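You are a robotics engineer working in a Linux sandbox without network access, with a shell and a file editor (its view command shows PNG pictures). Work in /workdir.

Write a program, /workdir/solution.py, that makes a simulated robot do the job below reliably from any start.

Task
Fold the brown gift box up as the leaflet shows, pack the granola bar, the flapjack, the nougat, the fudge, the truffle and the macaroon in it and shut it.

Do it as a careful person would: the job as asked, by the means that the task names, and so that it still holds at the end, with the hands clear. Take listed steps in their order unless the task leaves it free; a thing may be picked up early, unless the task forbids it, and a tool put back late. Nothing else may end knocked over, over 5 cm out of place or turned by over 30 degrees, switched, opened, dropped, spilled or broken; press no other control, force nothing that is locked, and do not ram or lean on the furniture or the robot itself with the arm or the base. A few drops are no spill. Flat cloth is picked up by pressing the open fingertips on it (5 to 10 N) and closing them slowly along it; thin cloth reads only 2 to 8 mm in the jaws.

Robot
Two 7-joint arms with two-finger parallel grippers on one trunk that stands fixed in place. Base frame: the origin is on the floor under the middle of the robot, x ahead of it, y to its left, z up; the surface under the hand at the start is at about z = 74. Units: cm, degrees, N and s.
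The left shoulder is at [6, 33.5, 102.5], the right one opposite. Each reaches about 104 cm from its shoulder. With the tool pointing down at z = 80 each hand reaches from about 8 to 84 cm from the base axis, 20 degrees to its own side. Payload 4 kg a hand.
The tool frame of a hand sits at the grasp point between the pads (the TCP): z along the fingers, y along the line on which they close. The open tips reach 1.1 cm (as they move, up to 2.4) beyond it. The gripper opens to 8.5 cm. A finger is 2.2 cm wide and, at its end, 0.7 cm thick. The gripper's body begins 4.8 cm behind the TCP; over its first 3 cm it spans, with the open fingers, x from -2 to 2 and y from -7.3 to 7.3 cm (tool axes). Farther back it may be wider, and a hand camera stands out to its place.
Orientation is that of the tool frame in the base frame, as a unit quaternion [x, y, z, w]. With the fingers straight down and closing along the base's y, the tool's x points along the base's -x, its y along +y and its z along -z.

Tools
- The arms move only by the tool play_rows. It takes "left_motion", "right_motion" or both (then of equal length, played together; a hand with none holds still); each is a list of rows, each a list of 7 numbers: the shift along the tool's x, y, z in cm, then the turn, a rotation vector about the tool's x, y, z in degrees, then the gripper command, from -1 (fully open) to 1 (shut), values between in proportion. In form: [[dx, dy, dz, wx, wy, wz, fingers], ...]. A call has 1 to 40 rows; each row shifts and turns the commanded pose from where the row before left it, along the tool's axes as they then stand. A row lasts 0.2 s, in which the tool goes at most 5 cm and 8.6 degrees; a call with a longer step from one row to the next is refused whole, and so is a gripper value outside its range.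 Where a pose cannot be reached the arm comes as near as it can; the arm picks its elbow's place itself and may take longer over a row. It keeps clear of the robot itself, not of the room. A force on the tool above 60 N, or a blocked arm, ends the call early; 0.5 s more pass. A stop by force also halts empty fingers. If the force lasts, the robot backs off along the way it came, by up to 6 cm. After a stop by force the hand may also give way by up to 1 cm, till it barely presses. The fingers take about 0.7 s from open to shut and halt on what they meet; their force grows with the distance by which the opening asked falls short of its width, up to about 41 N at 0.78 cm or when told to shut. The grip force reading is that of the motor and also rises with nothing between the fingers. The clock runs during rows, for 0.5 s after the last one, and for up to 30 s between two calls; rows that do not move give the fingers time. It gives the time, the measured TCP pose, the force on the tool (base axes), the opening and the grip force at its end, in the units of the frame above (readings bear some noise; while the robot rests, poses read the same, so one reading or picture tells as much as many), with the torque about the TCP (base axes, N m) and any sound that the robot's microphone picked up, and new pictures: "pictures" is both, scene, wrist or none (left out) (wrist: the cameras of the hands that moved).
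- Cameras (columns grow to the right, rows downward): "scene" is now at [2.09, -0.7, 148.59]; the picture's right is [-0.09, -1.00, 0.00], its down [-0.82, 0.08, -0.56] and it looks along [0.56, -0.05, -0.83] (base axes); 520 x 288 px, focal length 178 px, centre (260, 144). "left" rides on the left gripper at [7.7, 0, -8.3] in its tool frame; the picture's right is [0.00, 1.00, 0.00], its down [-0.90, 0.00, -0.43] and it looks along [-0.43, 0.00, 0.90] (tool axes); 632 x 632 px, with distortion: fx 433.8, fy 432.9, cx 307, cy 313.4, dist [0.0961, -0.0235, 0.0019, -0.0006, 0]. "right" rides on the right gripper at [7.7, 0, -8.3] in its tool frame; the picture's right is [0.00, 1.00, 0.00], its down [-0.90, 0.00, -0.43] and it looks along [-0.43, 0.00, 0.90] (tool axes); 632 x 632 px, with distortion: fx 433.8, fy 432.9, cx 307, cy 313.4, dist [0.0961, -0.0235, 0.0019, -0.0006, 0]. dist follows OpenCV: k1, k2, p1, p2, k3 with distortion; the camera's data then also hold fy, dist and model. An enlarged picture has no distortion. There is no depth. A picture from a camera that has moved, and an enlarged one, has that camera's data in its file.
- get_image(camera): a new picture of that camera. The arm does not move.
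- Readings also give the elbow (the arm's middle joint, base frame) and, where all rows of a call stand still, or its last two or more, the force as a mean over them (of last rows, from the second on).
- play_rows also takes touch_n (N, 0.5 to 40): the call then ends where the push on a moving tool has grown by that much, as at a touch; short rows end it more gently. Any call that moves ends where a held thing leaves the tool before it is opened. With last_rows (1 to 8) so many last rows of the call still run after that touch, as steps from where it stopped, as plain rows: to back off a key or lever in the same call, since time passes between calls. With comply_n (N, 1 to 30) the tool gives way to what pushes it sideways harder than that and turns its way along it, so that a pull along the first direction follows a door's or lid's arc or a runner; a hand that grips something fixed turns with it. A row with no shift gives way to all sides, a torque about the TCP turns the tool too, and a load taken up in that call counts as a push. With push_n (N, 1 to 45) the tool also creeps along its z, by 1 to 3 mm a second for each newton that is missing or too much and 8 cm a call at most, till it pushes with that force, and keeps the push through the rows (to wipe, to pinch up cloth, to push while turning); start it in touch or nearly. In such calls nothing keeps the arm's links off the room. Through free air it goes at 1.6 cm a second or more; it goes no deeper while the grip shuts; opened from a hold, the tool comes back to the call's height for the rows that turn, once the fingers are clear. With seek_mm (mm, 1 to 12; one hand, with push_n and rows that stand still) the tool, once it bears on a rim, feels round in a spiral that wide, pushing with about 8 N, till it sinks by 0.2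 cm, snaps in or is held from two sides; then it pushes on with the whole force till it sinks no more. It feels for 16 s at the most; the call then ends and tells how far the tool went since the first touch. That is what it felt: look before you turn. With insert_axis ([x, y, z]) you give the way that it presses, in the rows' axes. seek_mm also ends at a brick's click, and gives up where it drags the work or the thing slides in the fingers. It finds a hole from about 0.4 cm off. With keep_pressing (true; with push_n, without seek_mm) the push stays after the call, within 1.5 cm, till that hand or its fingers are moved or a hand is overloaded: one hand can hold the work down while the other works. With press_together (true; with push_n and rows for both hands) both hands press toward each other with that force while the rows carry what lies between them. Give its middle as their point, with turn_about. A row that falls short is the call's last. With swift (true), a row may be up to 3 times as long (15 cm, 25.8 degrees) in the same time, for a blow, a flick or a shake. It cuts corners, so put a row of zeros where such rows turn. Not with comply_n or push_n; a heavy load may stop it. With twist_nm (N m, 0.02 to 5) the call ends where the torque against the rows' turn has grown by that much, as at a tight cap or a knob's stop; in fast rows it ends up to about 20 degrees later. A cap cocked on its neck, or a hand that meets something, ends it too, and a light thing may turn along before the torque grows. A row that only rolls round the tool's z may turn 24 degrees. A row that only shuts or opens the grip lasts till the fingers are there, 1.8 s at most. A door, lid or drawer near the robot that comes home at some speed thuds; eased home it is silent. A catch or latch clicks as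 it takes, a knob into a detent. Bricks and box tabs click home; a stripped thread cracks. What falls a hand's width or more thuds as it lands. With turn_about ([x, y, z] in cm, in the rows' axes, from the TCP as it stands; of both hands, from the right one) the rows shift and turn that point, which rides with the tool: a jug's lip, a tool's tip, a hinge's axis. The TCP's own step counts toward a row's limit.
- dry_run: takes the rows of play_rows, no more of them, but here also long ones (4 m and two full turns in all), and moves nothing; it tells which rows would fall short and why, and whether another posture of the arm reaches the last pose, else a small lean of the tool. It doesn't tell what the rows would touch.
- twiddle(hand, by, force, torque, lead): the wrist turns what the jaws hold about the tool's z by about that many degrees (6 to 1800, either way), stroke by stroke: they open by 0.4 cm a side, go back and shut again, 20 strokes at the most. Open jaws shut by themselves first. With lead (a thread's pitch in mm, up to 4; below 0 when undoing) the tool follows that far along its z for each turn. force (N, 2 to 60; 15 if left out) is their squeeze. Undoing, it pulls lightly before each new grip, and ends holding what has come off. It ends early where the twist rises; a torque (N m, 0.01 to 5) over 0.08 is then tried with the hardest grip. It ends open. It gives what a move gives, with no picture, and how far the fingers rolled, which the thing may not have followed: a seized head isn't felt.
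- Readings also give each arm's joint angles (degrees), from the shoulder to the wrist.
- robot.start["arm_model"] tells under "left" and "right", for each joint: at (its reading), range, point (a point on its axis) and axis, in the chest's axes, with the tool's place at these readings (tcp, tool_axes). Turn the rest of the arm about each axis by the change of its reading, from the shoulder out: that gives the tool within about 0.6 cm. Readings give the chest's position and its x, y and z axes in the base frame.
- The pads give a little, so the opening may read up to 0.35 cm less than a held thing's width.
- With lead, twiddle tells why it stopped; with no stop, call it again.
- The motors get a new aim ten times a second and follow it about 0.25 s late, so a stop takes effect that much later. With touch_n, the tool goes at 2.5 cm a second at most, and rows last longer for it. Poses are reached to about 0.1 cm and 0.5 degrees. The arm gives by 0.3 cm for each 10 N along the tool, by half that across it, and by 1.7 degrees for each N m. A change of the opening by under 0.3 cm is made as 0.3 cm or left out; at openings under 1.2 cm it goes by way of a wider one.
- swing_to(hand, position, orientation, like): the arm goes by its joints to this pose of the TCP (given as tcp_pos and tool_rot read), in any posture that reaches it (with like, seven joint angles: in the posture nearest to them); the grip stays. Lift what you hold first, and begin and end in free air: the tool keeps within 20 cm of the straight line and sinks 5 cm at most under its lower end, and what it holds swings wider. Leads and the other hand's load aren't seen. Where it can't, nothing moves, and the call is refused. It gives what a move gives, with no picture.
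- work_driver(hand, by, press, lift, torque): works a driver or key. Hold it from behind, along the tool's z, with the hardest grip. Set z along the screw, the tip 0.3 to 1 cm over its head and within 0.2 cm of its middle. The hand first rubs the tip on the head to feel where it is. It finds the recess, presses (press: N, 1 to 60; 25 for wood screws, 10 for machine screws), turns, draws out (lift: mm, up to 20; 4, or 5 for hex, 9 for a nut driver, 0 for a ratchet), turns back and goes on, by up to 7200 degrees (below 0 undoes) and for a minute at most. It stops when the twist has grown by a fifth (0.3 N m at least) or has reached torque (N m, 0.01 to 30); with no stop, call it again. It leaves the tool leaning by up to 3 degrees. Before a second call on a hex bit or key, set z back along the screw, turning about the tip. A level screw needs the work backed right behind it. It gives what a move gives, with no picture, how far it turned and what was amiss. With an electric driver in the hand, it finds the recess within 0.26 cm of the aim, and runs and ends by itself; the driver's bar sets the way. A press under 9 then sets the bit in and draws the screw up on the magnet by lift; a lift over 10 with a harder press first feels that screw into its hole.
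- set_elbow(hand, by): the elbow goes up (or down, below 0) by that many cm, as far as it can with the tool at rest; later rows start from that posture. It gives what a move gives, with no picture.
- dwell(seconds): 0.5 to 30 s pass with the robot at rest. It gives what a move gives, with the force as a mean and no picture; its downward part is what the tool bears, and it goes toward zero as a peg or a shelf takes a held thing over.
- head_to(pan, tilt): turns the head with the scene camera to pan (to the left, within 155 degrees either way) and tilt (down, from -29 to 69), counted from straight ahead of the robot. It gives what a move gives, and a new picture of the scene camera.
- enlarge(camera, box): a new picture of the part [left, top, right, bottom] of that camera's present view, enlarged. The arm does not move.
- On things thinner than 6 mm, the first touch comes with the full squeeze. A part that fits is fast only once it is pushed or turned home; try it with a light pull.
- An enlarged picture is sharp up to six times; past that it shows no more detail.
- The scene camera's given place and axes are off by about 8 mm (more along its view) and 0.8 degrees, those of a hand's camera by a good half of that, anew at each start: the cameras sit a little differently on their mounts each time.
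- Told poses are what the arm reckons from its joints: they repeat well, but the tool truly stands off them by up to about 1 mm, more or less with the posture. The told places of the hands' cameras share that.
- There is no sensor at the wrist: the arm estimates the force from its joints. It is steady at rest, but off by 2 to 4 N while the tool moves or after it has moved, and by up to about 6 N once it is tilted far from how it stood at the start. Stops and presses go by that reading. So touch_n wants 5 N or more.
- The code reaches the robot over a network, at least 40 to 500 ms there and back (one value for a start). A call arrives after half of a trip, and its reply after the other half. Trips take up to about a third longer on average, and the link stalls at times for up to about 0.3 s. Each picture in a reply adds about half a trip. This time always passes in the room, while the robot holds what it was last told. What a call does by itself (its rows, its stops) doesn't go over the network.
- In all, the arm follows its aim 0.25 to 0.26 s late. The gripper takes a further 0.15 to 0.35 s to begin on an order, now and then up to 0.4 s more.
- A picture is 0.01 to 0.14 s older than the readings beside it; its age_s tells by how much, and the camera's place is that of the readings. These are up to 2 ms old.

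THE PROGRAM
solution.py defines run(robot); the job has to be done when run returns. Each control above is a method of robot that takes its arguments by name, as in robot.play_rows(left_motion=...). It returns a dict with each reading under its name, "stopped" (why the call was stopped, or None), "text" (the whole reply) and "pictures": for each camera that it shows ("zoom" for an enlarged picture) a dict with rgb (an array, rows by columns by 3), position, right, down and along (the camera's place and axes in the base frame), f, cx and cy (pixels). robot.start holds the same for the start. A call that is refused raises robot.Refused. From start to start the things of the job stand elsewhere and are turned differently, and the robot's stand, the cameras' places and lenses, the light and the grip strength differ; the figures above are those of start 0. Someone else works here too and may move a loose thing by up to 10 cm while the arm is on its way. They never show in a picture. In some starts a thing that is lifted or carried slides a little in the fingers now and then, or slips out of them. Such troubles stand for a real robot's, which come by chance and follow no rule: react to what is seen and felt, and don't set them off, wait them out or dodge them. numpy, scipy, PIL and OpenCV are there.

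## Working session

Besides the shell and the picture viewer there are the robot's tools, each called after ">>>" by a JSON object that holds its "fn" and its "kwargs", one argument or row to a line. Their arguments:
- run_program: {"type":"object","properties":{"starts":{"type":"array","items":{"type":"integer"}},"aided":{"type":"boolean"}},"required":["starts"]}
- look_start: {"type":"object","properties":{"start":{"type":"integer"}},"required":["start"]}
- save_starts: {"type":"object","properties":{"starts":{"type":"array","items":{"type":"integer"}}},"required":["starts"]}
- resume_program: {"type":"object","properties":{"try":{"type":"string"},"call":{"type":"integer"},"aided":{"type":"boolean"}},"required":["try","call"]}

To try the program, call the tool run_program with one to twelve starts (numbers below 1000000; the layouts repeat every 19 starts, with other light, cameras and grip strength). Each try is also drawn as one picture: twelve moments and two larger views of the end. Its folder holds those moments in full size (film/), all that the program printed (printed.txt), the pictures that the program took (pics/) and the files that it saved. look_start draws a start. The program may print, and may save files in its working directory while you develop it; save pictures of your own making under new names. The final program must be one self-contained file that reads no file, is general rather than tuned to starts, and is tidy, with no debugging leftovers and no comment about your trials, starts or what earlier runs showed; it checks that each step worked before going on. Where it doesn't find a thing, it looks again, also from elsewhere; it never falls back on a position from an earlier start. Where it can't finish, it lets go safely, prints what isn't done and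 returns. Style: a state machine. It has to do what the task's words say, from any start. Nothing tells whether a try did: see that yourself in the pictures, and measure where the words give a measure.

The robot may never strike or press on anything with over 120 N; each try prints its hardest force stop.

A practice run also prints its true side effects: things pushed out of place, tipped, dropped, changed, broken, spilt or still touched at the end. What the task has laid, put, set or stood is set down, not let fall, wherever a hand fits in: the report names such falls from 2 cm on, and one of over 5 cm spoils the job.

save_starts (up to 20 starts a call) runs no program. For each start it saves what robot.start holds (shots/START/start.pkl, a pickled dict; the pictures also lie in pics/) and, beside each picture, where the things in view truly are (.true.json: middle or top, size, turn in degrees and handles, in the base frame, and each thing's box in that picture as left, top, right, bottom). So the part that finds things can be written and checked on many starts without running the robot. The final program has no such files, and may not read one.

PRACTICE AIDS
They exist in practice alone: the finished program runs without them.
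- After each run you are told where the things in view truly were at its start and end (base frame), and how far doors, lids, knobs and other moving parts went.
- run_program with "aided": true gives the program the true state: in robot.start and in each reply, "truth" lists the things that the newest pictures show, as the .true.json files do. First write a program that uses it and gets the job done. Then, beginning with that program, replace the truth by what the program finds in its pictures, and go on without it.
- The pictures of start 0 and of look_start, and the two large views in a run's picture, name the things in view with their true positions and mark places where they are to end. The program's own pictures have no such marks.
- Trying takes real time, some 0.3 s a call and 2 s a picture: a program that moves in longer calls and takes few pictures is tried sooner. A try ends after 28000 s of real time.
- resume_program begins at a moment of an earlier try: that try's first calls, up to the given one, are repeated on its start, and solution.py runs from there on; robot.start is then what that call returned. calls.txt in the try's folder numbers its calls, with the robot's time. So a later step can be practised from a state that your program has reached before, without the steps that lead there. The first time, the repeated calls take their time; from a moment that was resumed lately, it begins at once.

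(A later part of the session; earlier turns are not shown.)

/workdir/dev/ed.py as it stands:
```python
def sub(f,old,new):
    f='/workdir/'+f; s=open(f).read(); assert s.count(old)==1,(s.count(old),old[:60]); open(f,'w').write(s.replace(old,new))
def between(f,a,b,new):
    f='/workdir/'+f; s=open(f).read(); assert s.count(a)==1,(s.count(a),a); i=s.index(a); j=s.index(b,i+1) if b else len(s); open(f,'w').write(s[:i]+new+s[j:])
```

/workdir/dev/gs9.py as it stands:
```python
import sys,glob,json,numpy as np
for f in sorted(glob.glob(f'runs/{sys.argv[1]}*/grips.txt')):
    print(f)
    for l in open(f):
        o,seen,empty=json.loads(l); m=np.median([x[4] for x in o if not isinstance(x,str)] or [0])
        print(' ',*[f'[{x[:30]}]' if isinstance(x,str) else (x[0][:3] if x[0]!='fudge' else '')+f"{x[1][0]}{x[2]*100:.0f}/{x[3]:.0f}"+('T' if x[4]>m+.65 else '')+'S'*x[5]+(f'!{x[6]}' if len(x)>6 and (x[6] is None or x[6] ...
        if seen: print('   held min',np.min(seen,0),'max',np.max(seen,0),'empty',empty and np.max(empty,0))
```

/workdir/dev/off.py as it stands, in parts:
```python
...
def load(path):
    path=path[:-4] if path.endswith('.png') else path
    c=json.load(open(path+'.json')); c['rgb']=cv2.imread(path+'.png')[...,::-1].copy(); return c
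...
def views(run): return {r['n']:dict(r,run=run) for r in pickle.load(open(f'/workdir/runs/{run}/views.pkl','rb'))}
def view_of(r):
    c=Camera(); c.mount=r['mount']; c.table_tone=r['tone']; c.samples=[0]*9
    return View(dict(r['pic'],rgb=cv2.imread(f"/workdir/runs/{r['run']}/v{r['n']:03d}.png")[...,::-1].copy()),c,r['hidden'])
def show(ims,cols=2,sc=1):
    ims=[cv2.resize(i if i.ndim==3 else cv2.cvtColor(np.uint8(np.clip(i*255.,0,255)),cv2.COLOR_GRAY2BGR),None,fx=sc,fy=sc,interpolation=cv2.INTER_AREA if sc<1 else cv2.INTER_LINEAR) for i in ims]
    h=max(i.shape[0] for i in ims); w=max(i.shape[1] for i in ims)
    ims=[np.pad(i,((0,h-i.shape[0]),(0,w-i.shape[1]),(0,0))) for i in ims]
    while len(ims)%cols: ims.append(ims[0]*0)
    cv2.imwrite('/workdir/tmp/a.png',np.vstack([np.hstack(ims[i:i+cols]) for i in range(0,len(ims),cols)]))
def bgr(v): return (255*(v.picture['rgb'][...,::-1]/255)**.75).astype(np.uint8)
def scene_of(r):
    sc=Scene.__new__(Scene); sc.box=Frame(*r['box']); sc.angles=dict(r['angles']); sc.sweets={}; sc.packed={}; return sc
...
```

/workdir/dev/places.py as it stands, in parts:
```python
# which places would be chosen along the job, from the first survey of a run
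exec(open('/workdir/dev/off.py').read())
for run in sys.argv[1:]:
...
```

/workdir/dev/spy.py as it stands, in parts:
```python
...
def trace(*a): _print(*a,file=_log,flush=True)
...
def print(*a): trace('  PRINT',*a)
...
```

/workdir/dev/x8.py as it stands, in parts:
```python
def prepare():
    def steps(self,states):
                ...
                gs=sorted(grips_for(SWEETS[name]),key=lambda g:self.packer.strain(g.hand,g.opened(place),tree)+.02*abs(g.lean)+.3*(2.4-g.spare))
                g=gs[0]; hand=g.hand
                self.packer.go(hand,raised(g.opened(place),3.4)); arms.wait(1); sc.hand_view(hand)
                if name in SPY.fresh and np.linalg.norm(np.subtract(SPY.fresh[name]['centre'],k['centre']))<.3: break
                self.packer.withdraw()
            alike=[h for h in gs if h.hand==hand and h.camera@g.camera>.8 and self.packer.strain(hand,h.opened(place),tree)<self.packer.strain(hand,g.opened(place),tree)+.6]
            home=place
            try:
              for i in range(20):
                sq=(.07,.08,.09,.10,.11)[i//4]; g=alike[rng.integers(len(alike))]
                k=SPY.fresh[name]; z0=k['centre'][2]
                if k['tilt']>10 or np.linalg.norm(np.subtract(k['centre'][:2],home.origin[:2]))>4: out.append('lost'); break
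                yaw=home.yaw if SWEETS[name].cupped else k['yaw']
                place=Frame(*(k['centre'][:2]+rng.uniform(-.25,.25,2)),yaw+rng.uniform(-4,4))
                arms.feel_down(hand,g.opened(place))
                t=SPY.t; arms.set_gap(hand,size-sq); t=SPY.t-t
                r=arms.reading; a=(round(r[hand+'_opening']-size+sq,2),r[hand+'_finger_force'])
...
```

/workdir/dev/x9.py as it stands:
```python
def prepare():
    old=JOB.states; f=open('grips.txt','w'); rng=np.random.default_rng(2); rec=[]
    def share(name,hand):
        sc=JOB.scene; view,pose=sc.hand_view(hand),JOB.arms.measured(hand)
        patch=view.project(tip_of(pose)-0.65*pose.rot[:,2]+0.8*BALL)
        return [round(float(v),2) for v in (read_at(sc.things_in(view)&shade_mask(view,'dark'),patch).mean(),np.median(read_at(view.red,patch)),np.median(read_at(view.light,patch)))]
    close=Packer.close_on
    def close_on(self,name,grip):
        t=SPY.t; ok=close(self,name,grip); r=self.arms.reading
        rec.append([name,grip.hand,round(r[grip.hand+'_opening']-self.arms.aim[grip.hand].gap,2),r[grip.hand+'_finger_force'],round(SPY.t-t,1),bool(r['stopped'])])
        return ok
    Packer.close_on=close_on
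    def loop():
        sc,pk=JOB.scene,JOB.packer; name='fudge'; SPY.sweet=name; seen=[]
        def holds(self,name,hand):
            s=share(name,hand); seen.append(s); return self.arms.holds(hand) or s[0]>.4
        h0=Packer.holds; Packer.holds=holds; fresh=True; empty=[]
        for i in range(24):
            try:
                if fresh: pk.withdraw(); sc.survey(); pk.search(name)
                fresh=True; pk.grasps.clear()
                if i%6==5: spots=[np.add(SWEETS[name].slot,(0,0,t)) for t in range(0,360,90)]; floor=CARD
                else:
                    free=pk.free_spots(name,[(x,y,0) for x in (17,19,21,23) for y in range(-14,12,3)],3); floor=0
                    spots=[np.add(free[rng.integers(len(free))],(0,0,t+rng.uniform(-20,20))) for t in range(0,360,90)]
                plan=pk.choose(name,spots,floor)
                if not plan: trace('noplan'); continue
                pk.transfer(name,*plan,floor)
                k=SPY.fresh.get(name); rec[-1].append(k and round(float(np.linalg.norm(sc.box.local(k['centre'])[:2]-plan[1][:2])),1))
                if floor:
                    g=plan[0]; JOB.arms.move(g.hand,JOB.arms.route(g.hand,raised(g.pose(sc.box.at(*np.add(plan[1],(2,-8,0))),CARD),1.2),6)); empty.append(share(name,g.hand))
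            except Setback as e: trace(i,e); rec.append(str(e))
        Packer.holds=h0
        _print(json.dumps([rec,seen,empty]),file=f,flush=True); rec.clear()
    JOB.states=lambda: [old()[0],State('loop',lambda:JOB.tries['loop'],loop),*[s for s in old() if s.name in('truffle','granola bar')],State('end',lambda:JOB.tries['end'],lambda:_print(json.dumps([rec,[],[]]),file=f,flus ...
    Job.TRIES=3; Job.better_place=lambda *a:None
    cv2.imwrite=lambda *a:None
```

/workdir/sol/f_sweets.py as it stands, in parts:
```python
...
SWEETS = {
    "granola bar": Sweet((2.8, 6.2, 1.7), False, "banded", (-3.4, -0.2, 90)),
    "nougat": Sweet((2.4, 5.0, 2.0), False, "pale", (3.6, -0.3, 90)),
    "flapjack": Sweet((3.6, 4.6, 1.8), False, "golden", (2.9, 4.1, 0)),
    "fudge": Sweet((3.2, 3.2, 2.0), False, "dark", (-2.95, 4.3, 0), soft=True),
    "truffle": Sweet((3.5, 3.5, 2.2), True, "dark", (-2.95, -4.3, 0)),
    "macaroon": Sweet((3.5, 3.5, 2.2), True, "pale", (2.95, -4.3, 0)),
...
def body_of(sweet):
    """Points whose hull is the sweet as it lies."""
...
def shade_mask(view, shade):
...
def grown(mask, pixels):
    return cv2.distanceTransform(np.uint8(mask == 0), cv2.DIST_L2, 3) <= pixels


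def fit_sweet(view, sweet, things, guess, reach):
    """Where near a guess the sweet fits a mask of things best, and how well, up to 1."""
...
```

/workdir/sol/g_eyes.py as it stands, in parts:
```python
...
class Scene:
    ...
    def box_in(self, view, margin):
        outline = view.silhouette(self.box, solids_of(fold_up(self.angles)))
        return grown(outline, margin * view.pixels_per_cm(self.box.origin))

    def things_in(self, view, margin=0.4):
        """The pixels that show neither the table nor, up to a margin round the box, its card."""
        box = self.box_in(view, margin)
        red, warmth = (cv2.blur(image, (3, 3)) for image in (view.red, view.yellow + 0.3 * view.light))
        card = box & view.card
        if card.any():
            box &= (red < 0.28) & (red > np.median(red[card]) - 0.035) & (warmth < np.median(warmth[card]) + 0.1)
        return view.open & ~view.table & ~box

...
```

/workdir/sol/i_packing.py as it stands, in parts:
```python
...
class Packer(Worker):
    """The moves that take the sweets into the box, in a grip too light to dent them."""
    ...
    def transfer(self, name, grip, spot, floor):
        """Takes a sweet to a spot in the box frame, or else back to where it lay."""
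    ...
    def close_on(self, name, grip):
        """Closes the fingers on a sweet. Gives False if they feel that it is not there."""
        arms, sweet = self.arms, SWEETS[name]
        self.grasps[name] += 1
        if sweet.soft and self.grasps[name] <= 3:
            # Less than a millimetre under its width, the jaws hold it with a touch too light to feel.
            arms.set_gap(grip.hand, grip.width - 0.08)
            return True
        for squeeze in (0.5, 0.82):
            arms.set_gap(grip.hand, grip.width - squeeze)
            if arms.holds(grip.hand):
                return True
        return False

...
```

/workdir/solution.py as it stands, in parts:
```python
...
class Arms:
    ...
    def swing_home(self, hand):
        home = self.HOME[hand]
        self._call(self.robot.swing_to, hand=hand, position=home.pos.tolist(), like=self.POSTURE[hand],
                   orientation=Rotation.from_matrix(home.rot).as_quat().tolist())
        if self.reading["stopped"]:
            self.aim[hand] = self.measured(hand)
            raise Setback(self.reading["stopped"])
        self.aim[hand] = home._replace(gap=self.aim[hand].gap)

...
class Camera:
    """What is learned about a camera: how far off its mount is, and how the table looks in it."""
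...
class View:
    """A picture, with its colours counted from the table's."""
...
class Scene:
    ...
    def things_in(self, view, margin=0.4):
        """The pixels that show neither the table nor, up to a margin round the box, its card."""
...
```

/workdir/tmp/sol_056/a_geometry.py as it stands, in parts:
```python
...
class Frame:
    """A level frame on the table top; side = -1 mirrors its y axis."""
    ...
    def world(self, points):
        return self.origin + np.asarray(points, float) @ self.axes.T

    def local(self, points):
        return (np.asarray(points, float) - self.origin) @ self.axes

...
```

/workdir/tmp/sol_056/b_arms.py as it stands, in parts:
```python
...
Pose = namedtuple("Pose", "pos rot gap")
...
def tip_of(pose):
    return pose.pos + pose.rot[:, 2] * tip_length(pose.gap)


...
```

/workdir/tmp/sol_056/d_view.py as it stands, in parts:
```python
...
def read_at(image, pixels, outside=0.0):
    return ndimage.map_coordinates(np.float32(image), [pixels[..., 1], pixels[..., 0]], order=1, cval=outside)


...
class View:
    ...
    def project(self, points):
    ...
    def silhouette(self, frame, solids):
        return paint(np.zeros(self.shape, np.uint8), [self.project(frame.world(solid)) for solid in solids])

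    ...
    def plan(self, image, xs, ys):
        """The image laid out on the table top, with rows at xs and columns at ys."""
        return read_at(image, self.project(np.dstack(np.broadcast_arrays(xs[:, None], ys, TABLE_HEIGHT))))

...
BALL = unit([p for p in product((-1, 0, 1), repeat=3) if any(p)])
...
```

```bash
cd /workdir; cut -c1-170 runs/069_start117/log.txt | sed -n 8,50p; grep -n -E "pick_up" runs/069_start117/moves.txt | sed -n 50,62p | cut -c1-210
```

```text
   plan fudge left 3.2 0 0 [ 23.    10.   -17.79]
   see 70 [40.7  1.6 12.4] err [0.03 0.04 0.  ]  | things 6
   plan fudge left 3.2 90 0 [ 17.    7.  198.7]
   see 89 [40.7  1.6 12.4] err [ 0.03  0.04 -0.  ]  | things 6
   plan fudge left 3.2 -90 0 [19.    7.   83.84]
   see 107 [40.7  1.6 12.4] err [0.03 0.04 0.  ]  | things 6
   plan fudge left 3.2 0 0 [23.   10.   16.97]
   see 125 [40.7  1.6 12.4] err [ 0.04  0.04 -0.  ]  | things 6
   see 147 [40.7  1.6 12.4] err [ 0.03  0.04 -0.01]  | things 5
   find_stray fudge 0.79 [-3.8  3.8 13.5]
   plan fudge left 3.2 -90 0 [17.    7.   97.19]
   pick_up fudge 0.33 [ 0.2  0.1 -4.5]
6 it has been moved
   see 160 [40.7  1.6 12.4] err [ 0.02  0.04 -0.01]  | things 5
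   find_stray fudge 0.80 [ -3.8   3.8 -78. ]
   plan fudge left 3.2 0 0 [21.    4.    3.74]
   pick_up fudge 0.57 [  0.2   0.1 -91.5]
   see 181 [40.7  1.6 12.4] err [0.02 0.04 0.  ]  | things 6
   plan fudge left 3.2 0 0 [17.    1.   -0.08]
   see 199 [40.7  1.6 12.4] err [ 0.02  0.04 -0.  ]  | things 6
   plan fudge left 3.2 0 0 [ 19.     1.   -18.46]
   see 217 [40.7  1.6 12.4] err [ 0.02  0.04 -0.01]  | things 6
   plan fudge left 3.2 0 0 [19.    7.   18.95]
   see 235 [40.7  1.6 12.4] err [0.02 0.04 0.  ]  | things 6
11 it slipped out of the fingers
   see 255 [40.7  1.6 12.4] err [ 0.03  0.04 -0.01]  | things 5
   find_stray fudge 0.80 [-3.7  3.8 12. ]
   plan fudge left 3.2 -90 0 [17.    7.   94.15]
   pick_up fudge 0.36 [ 0.2 -0.1 -1.5]
12 it has been moved
   see 268 [40.7  1.6 12.4] err [ 0.02  0.04 -0.  ]  | things 5
   find_stray fudge 0.78 [ -3.7   3.7 -78. ]
   plan fudge left 3.2 0 0 [19.    4.   -1.98]
   pick_up fudge 0.31 [  0.2   0.  -88.5]
13 it has been moved
   see 281 [40.7  1.6 12.4] err [ 0.02  0.04 -0.  ]  | things 5
   find_stray fudge 0.77 [ -3.7   3.7 -73.5]
   plan fudge left 3.2 0 0 [23.    4.    2.98]
   pick_up fudge 0.11 [ 0.2 -0.1 81. ]
14 it has been moved
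   see 294 [40.7  1.6 12.4] err [ 0.02  0.04 -0.01]  | things 5
   find_stray fudge 0.80 [ -3.7   3.7 -78. ]
   plan fudge left 3.2 0 0 [17.   4.   2.2]
148:277 366 loop/transfer/pick_up l [-2.8  4.4  3.4] lag [ 0.02 -0.02 -0.  ] F [-1. -0.  3.] 5.68 0 E -23 S[-2.7  4.5  1.3] 1 t0 j7 [36, 17] 
152:289 381 transfer/pick_up/go l [-2.8  4.3  3.4] lag [-0.01 -0.08 -0.02] F [ 1.  1. -0.] 5.6 0 E -23 S[-2.7  4.5  1.3] 1 t0 j7 [32, 17] 
153:290 382 loop/transfer/pick_up l [-2.8  4.4  3.4] lag [ 0.01 -0.04  0.03] F [1. 1. 0.] 5.6 0 E -23 S[-2.7  4.5  1.3] 1 t0 j7 [32, 17] 
157:302 397 transfer/pick_up/go l [-2.8  4.4  3.4] lag [-0.03  0.03  0.03] F [-1.  1.  0.] 5.64 0 E -23 S[-2.7  4.5  1.3] 1 t0 j7 [36, 17] 
158:303 398 loop/transfer/pick_up l [-2.8  4.4  3.4] lag [-0.03  0.01  0.03] F [-1.  1.  0.] 5.64 0 E -23 S[-2.7  4.5  1.3] 1 t0 j7 [36, 17] 
162:315 413 transfer/pick_up/go l [-2.8  4.4  3.4] lag [-0.02 -0.01 -0.01] F [-1. -0.  1.] 5.6 0 E -23 S[-2.7  4.5  1.3] 1 t0 j7 [34, 17] 
163:316 414 loop/transfer/pick_up l [-2.8  4.5  3.4] lag [0.01 0.03 0.03] F [-1. -0.  1.] 5.6 0 E -23 S[-2.7  4.5  1.3] 1 t0 j7 [34, 17] 
167:328 428 transfer/pick_up/go l [-2.8  4.4  3.3] lag [-0.03  0.01 -0.07] F [-0. -0.  0.] 5.64 0 E -23 S[-2.7  4.5  1.3] 1 t0 j7 [36, 17] 
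168:329 430 loop/transfer/pick_up l [-2.8  4.4  3.4] lag [ 0.    0.03 -0.  ] F [-0. -1.  1.] 5.64 0 E -23 S[-2.7  4.5  1.3] 1 t0 j7 [36, 17] 
172:341 444 transfer/pick_up/go l [-2.8  4.4  3.4] lag [ 0.01 -0.02  0.01] F [1. 0. 3.] 5.68 0 E -23 S[-2.7  4.5  1.3] 1 t0 j7 [35, 17] 
173:342 445 loop/transfer/pick_up l [-2.8  4.4  3.4] lag [-0.03  0.01 -0.  ] F [0. 0. 3.] 5.68 0 E -23 S[-2.7  4.5  1.3] 1 t0 j7 [35, 17] 
177:354 460 transfer/pick_up/go l [-2.8  4.4  3.4] lag [-0.07  0.03 -0.02] F [-0. -1.  1.] 5.64 0 E -23 S[-2.7  4.5  1.3] 1 t0 j7 [35, 17] 
178:355 461 loop/transfer/pick_up l [-2.8  4.4  3.4] lag [-0.05  0.06  0.01] F [-1. -1.  1.] 5.64 0 E -23 S[-2.7  4.5  1.3] 1 t0 j7 [35, 17] 
```

```bash
cd /workdir && ls runs/069_start117/pics | wc -l; ls runs/069_start117/pics | sed -n 1,6p; cut -c1-170 runs/069_start78/log.txt | sed -n 8,20p; sed -n 60,80p sol/f_sweets.py; cat dev/off.py
```

```text
500
000_left.json
000_left.png
000_right.json
000_right.png
000_scene.json
000_scene.png
   plan fudge left 3.2 90 0 [ 17.    -5.   182.49]
   see 73 [35.4 -0.4 10.1] err [-0.06  0.02 -0.07]  | things 6
   plan fudge right 3.2 0 0 [19.   -2.    6.77]
   see 92 [35.4 -0.4 10.1] err [-0.06  0.02 -0.07]  | things 6
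   plan fudge left 3.2 -90 0 [17.    7.   83.84]
   see 111 [35.4 -0.4 10.1] err [-0.06  0.02 -0.08]  | things 6
   plan fudge left 3.2 90 0 [ 19.    -5.   254.18]
   see 130 [35.4 -0.4 10.1] err [-0.06  0.02 -0.07]  | things 6
   see 151 [35.4 -0.4 10.1] err [-0.06  0.02 -0.07]  | things 5
   find_stray fudge 0.81 [ -3.8   3.8 -79.5]
   plan fudge left 3.2 90 0 [ 17.    10.   185.78]
   see 173 [35.4 -0.4 10.1] err [-0.06  0.02 -0.07]  | things 6
   plan fudge left 3.2 0 0 [ 17.     7.   274.55]
def name_sweets(view, names, things, guess, reach):
    """Those of the sweets that show near a guess, each as (score, name, place); a thing is what fits it best."""
    fits = [(score, name, place) for name in names
            for place, score in [fit_sweet(view, SWEETS[name], things, guess, reach)] if score > 0.6]
    return [(score, name, place) for score, name, place in fits
            if not any(better > score and np.linalg.norm(other.origin - place.origin) < 2 for better, _, other in fits)]


# offline helpers: exec the solution parts
import glob,json,pickle,time,os,sys
exec(''.join(open(f).read() for f in sorted(glob.glob('/workdir/sol/*.py'))))
np.set_printoptions(precision=2,suppress=True,linewidth=200)
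def load(path):
    path=path[:-4] if path.endswith('.png') else path
    c=json.load(open(path+'.json')); c['rgb']=cv2.imread(path+'.png')[...,::-1].copy(); return c
PIV={'right side':(8.65,0),'left side':(-8.65,0),'front wall':(0,-8.15),'back wall':(0,8.15)}
FLATP={'lid':((0,12.95),(0,20.63)),'lid flap':((0,28.26),(0,30.23)),'inner wall':((0,-13.65),(0,-16.02)),'wall top':((0,-12.95),(0,-13.33)),'right lid wing':((8.2,20.63),(10.05,20.92)),'left lid wing':((-8.2,20.63),(-10.05,20.92)),
 'right front ear':((11.12,-7.84),(11.06,-10.76)),'left front ear':((-11.12,-7.84),(-11.06,-10.76)),'right back ear':((11.12,7.8),(11.04,10.51)),'left back ear':((-11.12,7.8),(-11.04,10.51))}
def true_frame(fresh):
    k=fresh.get('inside'); A=[];W=[]
    if k: A=[(0,0.16)]; W=[k['top'][:2]]
    k=k or fresh['brown gift box']
    for n,v in fresh.items():
        if n in PIV: A.append(PIV[n]); W.append(v['pivot'][:2])
        if n in FLATP and v['centre'][2]<74.5 and v['pivot'][2]<74.5: A+=FLATP[n]; W+=[v['pivot'][:2],v['centre'][:2]]
    A=np.array(A)@[1,1j]; W=np.array(W)@[1,1j]
    r=((W-W.mean())*np.conj(A-A.mean())).sum()+33*np.exp(1j*np.radians(k['yaw'])); r/=abs(r); c=W.mean()-r*A.mean(); yaw=np.degrees(np.angle(r))
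    return Frame(c.real,c.imag,yaw,1) if abs(yaw)<90 else Frame(c.real,c.imag,wrap(yaw+180),-1)
FLAT0={n:0. for n in PANELS}
def draw(view,frame,angles,sc=2,edges=None):
    im=cv2.resize((255*(view.picture['rgb'][...,::-1]/255)**.75).astype(np.uint8),None,fx=sc,fy=sc,interpolation=cv2.INTER_CUBIC)
    for n,s in fold_up(angles).items():
        cv2.polylines(im,[np.int32(((view.project(frame.world(carried(s,PANELS[n].corners)))+.5)*sc-.5)*16)],True,(255,80,0),1,cv2.LINE_AA,4)
    if edges is not None:
        for p in edges.found: cv2.circle(im,np.int32((p+.5)*sc),1,(0,0,255),-1)
    return im
def views(run): return {r['n']:dict(r,run=run) for r in pickle.load(open(f'/workdir/runs/{run}/views.pkl','rb'))}
def view_of(r):
    c=Camera(); c.mount=r['mount']; c.table_tone=r['tone']; c.samples=[0]*9
    return View(dict(r['pic'],rgb=cv2.imread(f"/workdir/runs/{r['run']}/v{r['n']:03d}.png")[...,::-1].copy()),c,r['hidden'])
def show(ims,cols=2,sc=1):
    ims=[cv2.resize(i if i.ndim==3 else cv2.cvtColor(np.uint8(np.clip(i*255.,0,255)),cv2.COLOR_GRAY2BGR),None,fx=sc,fy=sc,interpolation=cv2.INTER_AREA if sc<1 else cv2.INTER_LINEAR) for i in ims]
    h=max(i.shape[0] for i in ims); w=max(i.shape[1] for i in ims)
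    ims=[np.pad(i,((0,h-i.shape[0]),(0,w-i.shape[1]),(0,0))) for i in ims]
    while len(ims)%cols: ims.append(ims[0]*0)
    cv2.imwrite('/workdir/tmp/a.png',np.vstack([np.hstack(ims[i:i+cols]) for i in range(0,len(ims),cols)]))
def bgr(v): return (255*(v.picture['rgb'][...,::-1]/255)**.75).astype(np.uint8)
def scene_of(r):
    sc=Scene.__new__(Scene); sc.box=Frame(*r['box']); sc.angles=dict(r['angles']); sc.sweets={}; sc.packed={}; return sc
def trace(*a): pass
```

```bash
cd /workdir && cmp tmp/solution_058.py solution.py && echo same; cat > dev/o9.py <<'F'
exec(open('/workdir/dev/off.py').read())
def pics_of(run):
    """views.pkl records matched to the saved pictures by the camera's place."""
    R=pickle.load(open(f'/workdir/runs/{run}/views.pkl','rb')); J=[(f,json.load(open(f))) for f in sorted(glob.glob(f'/workdir/runs/{run}/pics/*.json')) if 'true' not in f and ('left' in f or 'right' in f)]
    out=[]; i=0
    for r in R:
        if r['pic'].get('dist') is None: continue
        for j in range(i,len(J)):
            if np.abs(np.subtract(J[j][1]['position'],r['pic']['position'])).max()<.012:
                out.append(dict(r,run=run,file=J[j][0][:-5]+'.png')); i=j+1; break
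    return out
def view9(r):
    if 'file' not in r: return view_of(r)
    c=Camera(); c.mount=r['mount']; c.table_tone=r['tone']; c.samples=[0]*9
    return View(dict(r['pic'],rgb=cv2.imread(r['file'])[...,::-1].copy()),c,r['hidden'])
F
python - <<'E'
exec(open('dev/o9.py').read())
R=pics_of('069_start117'); print(len(R))
ims=[]
for r in R:
    if r['n'] in range(246,252) or r['n'] in (278,291):
        v=view9(r); sc=scene_of(r); print(r['n'],r['who'][-3:])
        ims+=[bgr(v),np.float32(sc.things_in(v)),(v.red/.45),(v.light+2.5)/2.5]
show(ims,4,.45)
E
```

```text
same
63
248 ['holds', 'share', 'hand_view']
249 ['holds', 'share', 'hand_view']
278 ['transfer', 'pick_up', 'hand_view']
291 ['transfer', 'pick_up', 'hand_view']
```

View /workdir/tmp/a.png

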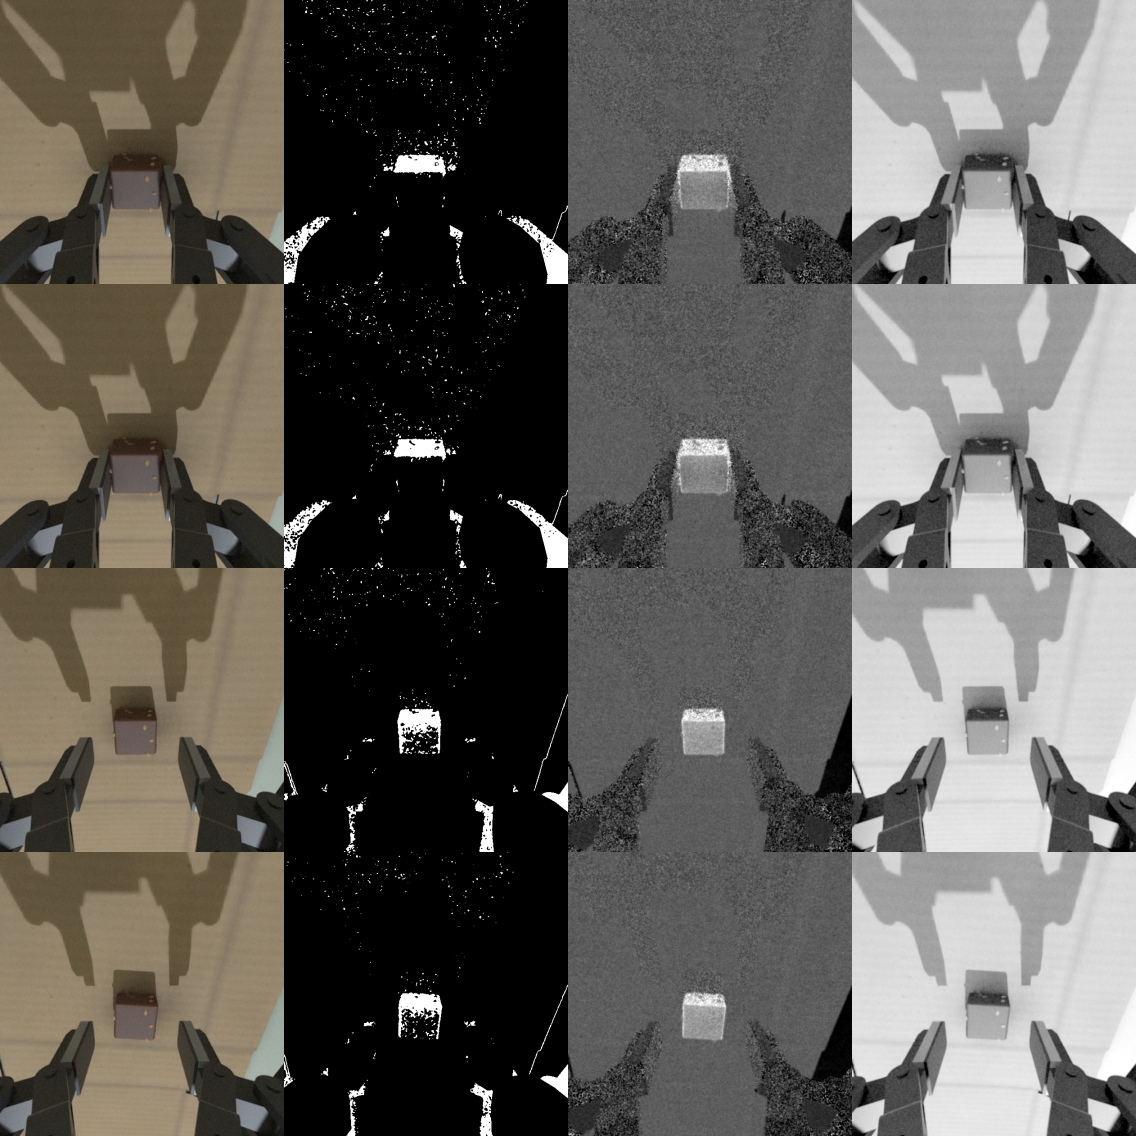

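```bash
cd /workdir; python - <<'E'
exec(open('dev/o9.py').read())
rows=[]
runs=[os.path.basename(d) for d in sorted(glob.glob('runs/069*')+glob.glob('runs/056*')+glob.glob('runs/054*'))]
allF=[];allC=[]
for run in runs:
    R=pics_of(run) if run.startswith('069') else [r for r in views(run).values() if r['pic'].get('dist') is not None]
    F=[];C=[]
    for r in R:
        k=r['truth'].get('fudge')
        if not k or 'calibrate' in r['who']: continue
        sc=scene_of(r)
        if np.abs(sc.box.local(k['centre'])[:2]).max()>8: continue
        v=view9(r); m=v.silhouette(Frame(*k['centre'][:2],k['yaw']),[body_of(SWEETS['fudge'])*.8+Z*.6])>0
        red,yel=cv2.blur(v.red,(3,3)),cv2.blur(v.yellow,(3,3))
        others=np.zeros(v.shape,bool)
        for n in SWEETS:
            q=r['truth'].get(n)
            if q: others|=v.silhouette(Frame(*q['centre'][:2],q['yaw']),[body_of(SWEETS[n])*1.5])>0
        c=sc.box_in(v,0)&~grown(others,6)&v.open&v.card
        if (m&v.open).sum()<50: continue
        F.append(np.c_[red[m&v.open],yel[m&v.open]][::5]); C.append(np.c_[red[c],yel[c]][::101])
    if not F: continue
    F=np.vstack(F);C=np.vstack(C); lo=F[F[:,0]<.28]
    print(run[2:],'fudge red<.28 %.2f'%(len(lo)/len(F)),'red-yel p5',np.percentile(F[:,0]-F[:,1],5).round(2),'low:',np.percentile(lo[:,0]-lo[:,1],[10,50]) if len(lo) else '','| card red-yel',np.percentile(C[:,0]-C[:,1],[50,99,99.9]))
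E
```

```text
4_start39 fudge red<.28 0.01 red-yel p5 0.19 low: [-0.02  0.02] | card red-yel [-0.12  0.06  0.09]
4_start40 fudge red<.28 0.02 red-yel p5 0.18 low: [-0.01  0.07] | card red-yel [-0.12  0.06  0.07]
4_start44 fudge red<.28 0.02 red-yel p5 0.12 low: [-0.08 -0.01] | card red-yel [-0.01  0.08  0.1 ]
4_start45 fudge red<.28 0.01 red-yel p5 0.23 low: [0.01 0.09] | card red-yel [-0.01  0.08  0.1 ]
4_start49 fudge red<.28 0.02 red-yel p5 0.12 low: [-0.07  0.01] | card red-yel [-0.14  0.06  0.07]
4_start54 fudge red<.28 0.01 red-yel p5 0.12 low: [-0.05  0.02] | card red-yel [-0.07  0.08  0.1 ]
4_start57 fudge red<.28 0.02 red-yel p5 0.13 low: [-0.05  0.02] | card red-yel [-0.13  0.07  0.09]
4_start59 fudge red<.28 0.01 red-yel p5 0.19 low: [-0.04  0.01] | card red-yel [-0.11  0.07  0.09]
4_start66 fudge red<.28 0.06 red-yel p5 0.06 low: [-0.05  0.04] | card red-yel [-0.1   0.05  0.07]
4_start69 fudge red<.28 0.02 red-yel p5 0.12 low: [-0.1  -0.01] | card red-yel [-0.01  0.07  0.08]
4_start73 fudge red<.28 0.02 red-yel p5 0.16 low: [-0.02  0.01] | card red-yel [-0.1   0.05  0.07]
6_start40 fudge red<.28 0.02 red-yel p5 0.17 low: [-0.05 -0.01] | card red-yel [-0.13  0.05  0.07]
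6_start42 fudge red<.28 0.01 red-yel p5 0.16 low: [-0.1  -0.06] | card red-yel [-0.03  0.07  0.08]
6_start44 fudge red<.28 0.02 red-yel p5 0.14 low: [-0.08  0.  ] | card red-yel [-0.    0.08  0.09]
6_start45 fudge red<.28 0.02 red-yel p5 0.22 low: [0.01 0.08] | card red-yel [-0.01  0.08  0.09]
6_start49 fudge red<.28 0.02 red-yel p5 0.14 low: [-0.03  0.  ] | card red-yel [-0.13  0.06  0.08]
6_start57 fudge red<.28 0.02 red-yel p5 0.12 low: [-0.07  0.02] | card red-yel [-0.13  0.07  0.09]
6_start59 fudge red<.28 0.01 red-yel p5 0.18 low: [-0.03  0.04] | card red-yel [-0.11  0.07  0.09]
6_start60 fudge red<.28 0.01 red-yel p5 0.2 low: [-0.04 -0.01] | card red-yel [-0.11  0.07  0.1 ]
6_start62 fudge red<.28 0.01 red-yel p5 0.17 low: [-0.06 -0.01] | card red-yel [-0.11  0.07  0.09]
6_start65 fudge red<.28 0.02 red-yel p5 0.13 low: [-0.04  0.01] | card red-yel [-0.12  0.05  0.08]
6_start69 fudge red<.28 0.02 red-yel p5 0.12 low: [-0.1  -0.01] | card red-yel [-0.02  0.06  0.08]
6_start73 fudge red<.28 0.02 red-yel p5 0.09 low: [-0.09  0.01] | card red-yel [-0.05  0.05  0.07]
9_start113 fudge red<.28 0.15 red-yel p5 -0.01 low: [-0.13  0.32] | card red-yel [0.01 0.06 0.07]
9_start117 fudge red<.28 0.45 red-yel p5 0.02 low: [0.25 0.29] | card red-yel [-0.03  0.03  0.05]
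9_start74 fudge red<.28 0.02 red-yel p5 0.04 low: [-0.3 -0.2] | card red-yel [-0.06  0.04  0.05]
9_start75 fudge red<.28 0.23 red-yel p5 0.0 low: [-0.05  0.31] | card red-yel [-0.01  0.04  0.05]
9_start76 fudge red<.28 0.04 red-yel p5 0.05 low: [-0.2  -0.03] | card red-yel [-0.03  0.02  0.04]
9_start77 fudge red<.28 0.22 red-yel p5 0.01 low: [-0.01  0.29] | card red-yel [-0.04  0.01  0.03]
9_start78 fudge red<.28 0.42 red-yel p5 -0.01 low: [0.08 0.29] | card red-yel [-0.02  0.05  0.07]
9_start80 fudge red<.28 0.07 red-yel p5 0.04 low: [-0.1   0.03] | card red-yel [-0.01  0.04  0.06]
```

```bash
cd /workdir && python - <<'E'
exec(open('dev/o9.py').read())
def things2(self, view, margin=0.4):
    box = self.box_in(view, margin)
    red, yellow, light = (cv2.blur(image, (3, 3)) for image in (view.red, view.yellow, view.light))
    warmth = yellow + 0.3 * light
    card = box & view.card
    if card.any():
        box &= (red < np.clip(0.2 + yellow, 0.19, 0.28)) & (red > np.median(red[card]) - 0.035) & (warmth < np.median(warmth[card]) + 0.1)
    return view.open & ~view.table & ~box
from multiprocessing import Pool
def one(run):
    R=pics_of(run) if run.startswith('069') else [r for r in views(run).values() if {'pack','count_contents','search','transfer'}&set(r['who'])]
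    ch=[];held=[];empty=[];fits=[]
    for r in R:
        if 'calibrate' in r['who']: continue
        sc=scene_of(r); v=view9(r); a,b=sc.things_in(v),things2(sc,v)
        others=np.zeros(v.shape,bool)
        for n in SWEETS:
            q=r['truth'].get(n)
            if q: others|=v.silhouette(Frame(*q['centre'][:2],q['yaw']),[body_of(SWEETS[n])*1.5])>0
        ch.append((b&~a&~others).sum()/max(1000,sc.box_in(v,0).sum()))
        k=r['truth'].get('fudge')
        if 'share' in r['who']:
            p=min((Pose(*p) for p in r['hands'].values()),key=lambda p:np.linalg.norm(p.pos-v.eye))
            patch=v.project(tip_of(p)-.65*p.rot[:,2]+.8*BALL)
            (held if 'holds' in r['who'] else empty).append([read_at(b,patch).mean(),read_at(b&shade_mask(v,'dark'),patch).mean()])
        elif k and r['pic'].get('dist') is not None and np.abs(sc.box.local(k['centre'])[:2]).max()<8 and np.linalg.norm(v.eye[:2]-k['centre'][:2])<12:
            fits.append([fit_sweet(v,SWEETS['fudge'],t,Frame(*k['centre'][:2],k['yaw']),2)[1] for t in (a,b)])
    return f"{run[2:]} changed {max(ch or [0]):.4f} fit {np.min(fits,0) if fits else ''}"+(f" held {np.min(held,0)} empty {np.max(empty,0) if empty else ''}" if held else '')
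runs=[os.path.basename(d) for d in sorted(glob.glob('runs/069*')+glob.glob('runs/056*')+glob.glob('runs/054*'))]
print(*Pool(6).map(one,runs),sep='\n')
E
```

```text
4_start39 changed 0.0000 fit [0.83 0.84]
4_start40 changed 0.0000 fit [0.82 0.82]
4_start42 changed 0.0000 fit 
4_start44 changed 0.0000 fit [0.82 0.83]
4_start45 changed 0.0000 fit [0.86 0.86]
4_start49 changed 0.0000 fit [0.84 0.84]
4_start54 changed 0.0008 fit [0.82 0.82]
4_start57 changed 0.0000 fit [0.8  0.81]
4_start59 changed 0.0005 fit [0.77 0.78]
4_start66 changed 0.0000 fit [0.84 0.84]
4_start69 changed 0.0000 fit [0.79 0.8 ]
4_start73 changed 0.0000 fit [0.79 0.79]
6_start40 changed 0.0001 fit [0.85 0.85]
6_start42 changed 0.0000 fit [0.84 0.84]
6_start44 changed 0.0001 fit [0.83 0.84]
6_start45 changed 0.0000 fit [0.79 0.79]
6_start49 changed 0.0000 fit [0.83 0.84]
6_start57 changed 0.0000 fit [0.79 0.79]
6_start59 changed 0.0001 fit [0.79 0.81]
6_start60 changed 0.0000 fit [0.85 0.85]
6_start62 changed 0.0000 fit [0.84 0.84]
6_start65 changed 0.0000 fit [0.87 0.87]
6_start69 changed 0.0001 fit [0.78 0.78]
6_start73 changed 0.0000 fit [0.79 0.79]
9_start113 changed 0.0003 fit [0.79 0.8 ] held [0.94 0.94] empty [0. 0.]
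9_start117 changed 0.0004 fit [0.12 0.75] held [0.92 0.87] empty [0. 0.]
9_start74 changed 0.0000 fit [0.77 0.77] held [0.96 0.96] empty [0. 0.]
9_start75 changed 0.0000 fit [0.72 0.73] held [0.96 0.96] empty [0. 0.]
9_start76 changed 0.0000 fit [0.69 0.69] held [0.96 0.95] empty [0. 0.]
9_start77 changed 0.0001 fit [0.74 0.75] held [0.88 0.88] empty [0. 0.]
9_start78 changed 0.0003 fit [0.79 0.79] held [0.94 0.8 ] empty [0. 0.]
9_start80 changed 0.0002 fit [0.75 0.75] held [0.96 0.96] empty [0. 0.]
```

```bash
cd /workdir && python - <<'E'
import sys; sys.path.insert(0,'dev')
from ed import *
between('sol/g_eyes.py','''        red, warmth = (cv2.blur''','''        return view.open & ~view.table & ~box''','''        red, yellow, light = (cv2.blur(image, (3, 3)) for image in (view.red, view.yellow, view.light))
        card, warmth = box & view.card, yellow + 0.3 * light
        if card.any():
            # Chocolate is redder than card; with a sheen on it, less so, but then it is also less yellow.
            box &= red < np.clip(0.2 + yellow, 0.19, 0.28)
            box &= (red > np.median(red[card]) - 0.035) & (warmth < np.median(warmth[card]) + 0.1)
''')
sub('sol/f_sweets.py','"dark", (-2.95, -4.3, 0)),','"dark", (-2.95, -4.3, 0), soft=True),')
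sub('sol/i_packing.py','grip.width - 0.08)','sweet.size[0] - 0.08)')
s=open('dev/x9.py').read()
s=s.replace("name='fudge'","name='truffle'").replace("in('truffle','granola bar')","in('fudge',)").replace("i%6==5","i%2==1").replace("range(24)","range(20)")
s=s.replace("    close=Packer.close_on\n","""    close=Packer.close_on; obst=Packer.obstacles
    ring=[(x,y,z) for x in np.linspace(-8.6,8.6,18) for y in np.linspace(-8.2,8.2,17) for z in (1.5,3,4.8) if abs(x)>8.5 or abs(y)>8.1]
    Packer.obstacles=lambda self,name: np.vstack([obst(self,name),self.scene.box.world(ring)])
""")
s=s.replace("                pk.transfer(name,*plan,floor)\n","                was=SPY.fresh.get(name); pk.transfer(name,*plan,floor)\n")
s=s.replace("except Setback as e: trace(i,e); rec.append(str(e))","except Setback as e: k=SPY.fresh.get(name); trace(i,e); rec.append(str(e)[:10]+(f\" d{np.linalg.norm(np.subtract(k['centre'],was['centre'])):.1f} t{k['tilt']} L{plan[0].lean}\" if k and was else ''))")
open('dev/x10.py','w').write(s)
s=open('dev/gs9.py').read().replace("if x[0]!='fudge'","if not seen"); open('dev/gs9.py','w').write(s)
E
dev/mk dev/x10.py
```

```text
(no output)
```

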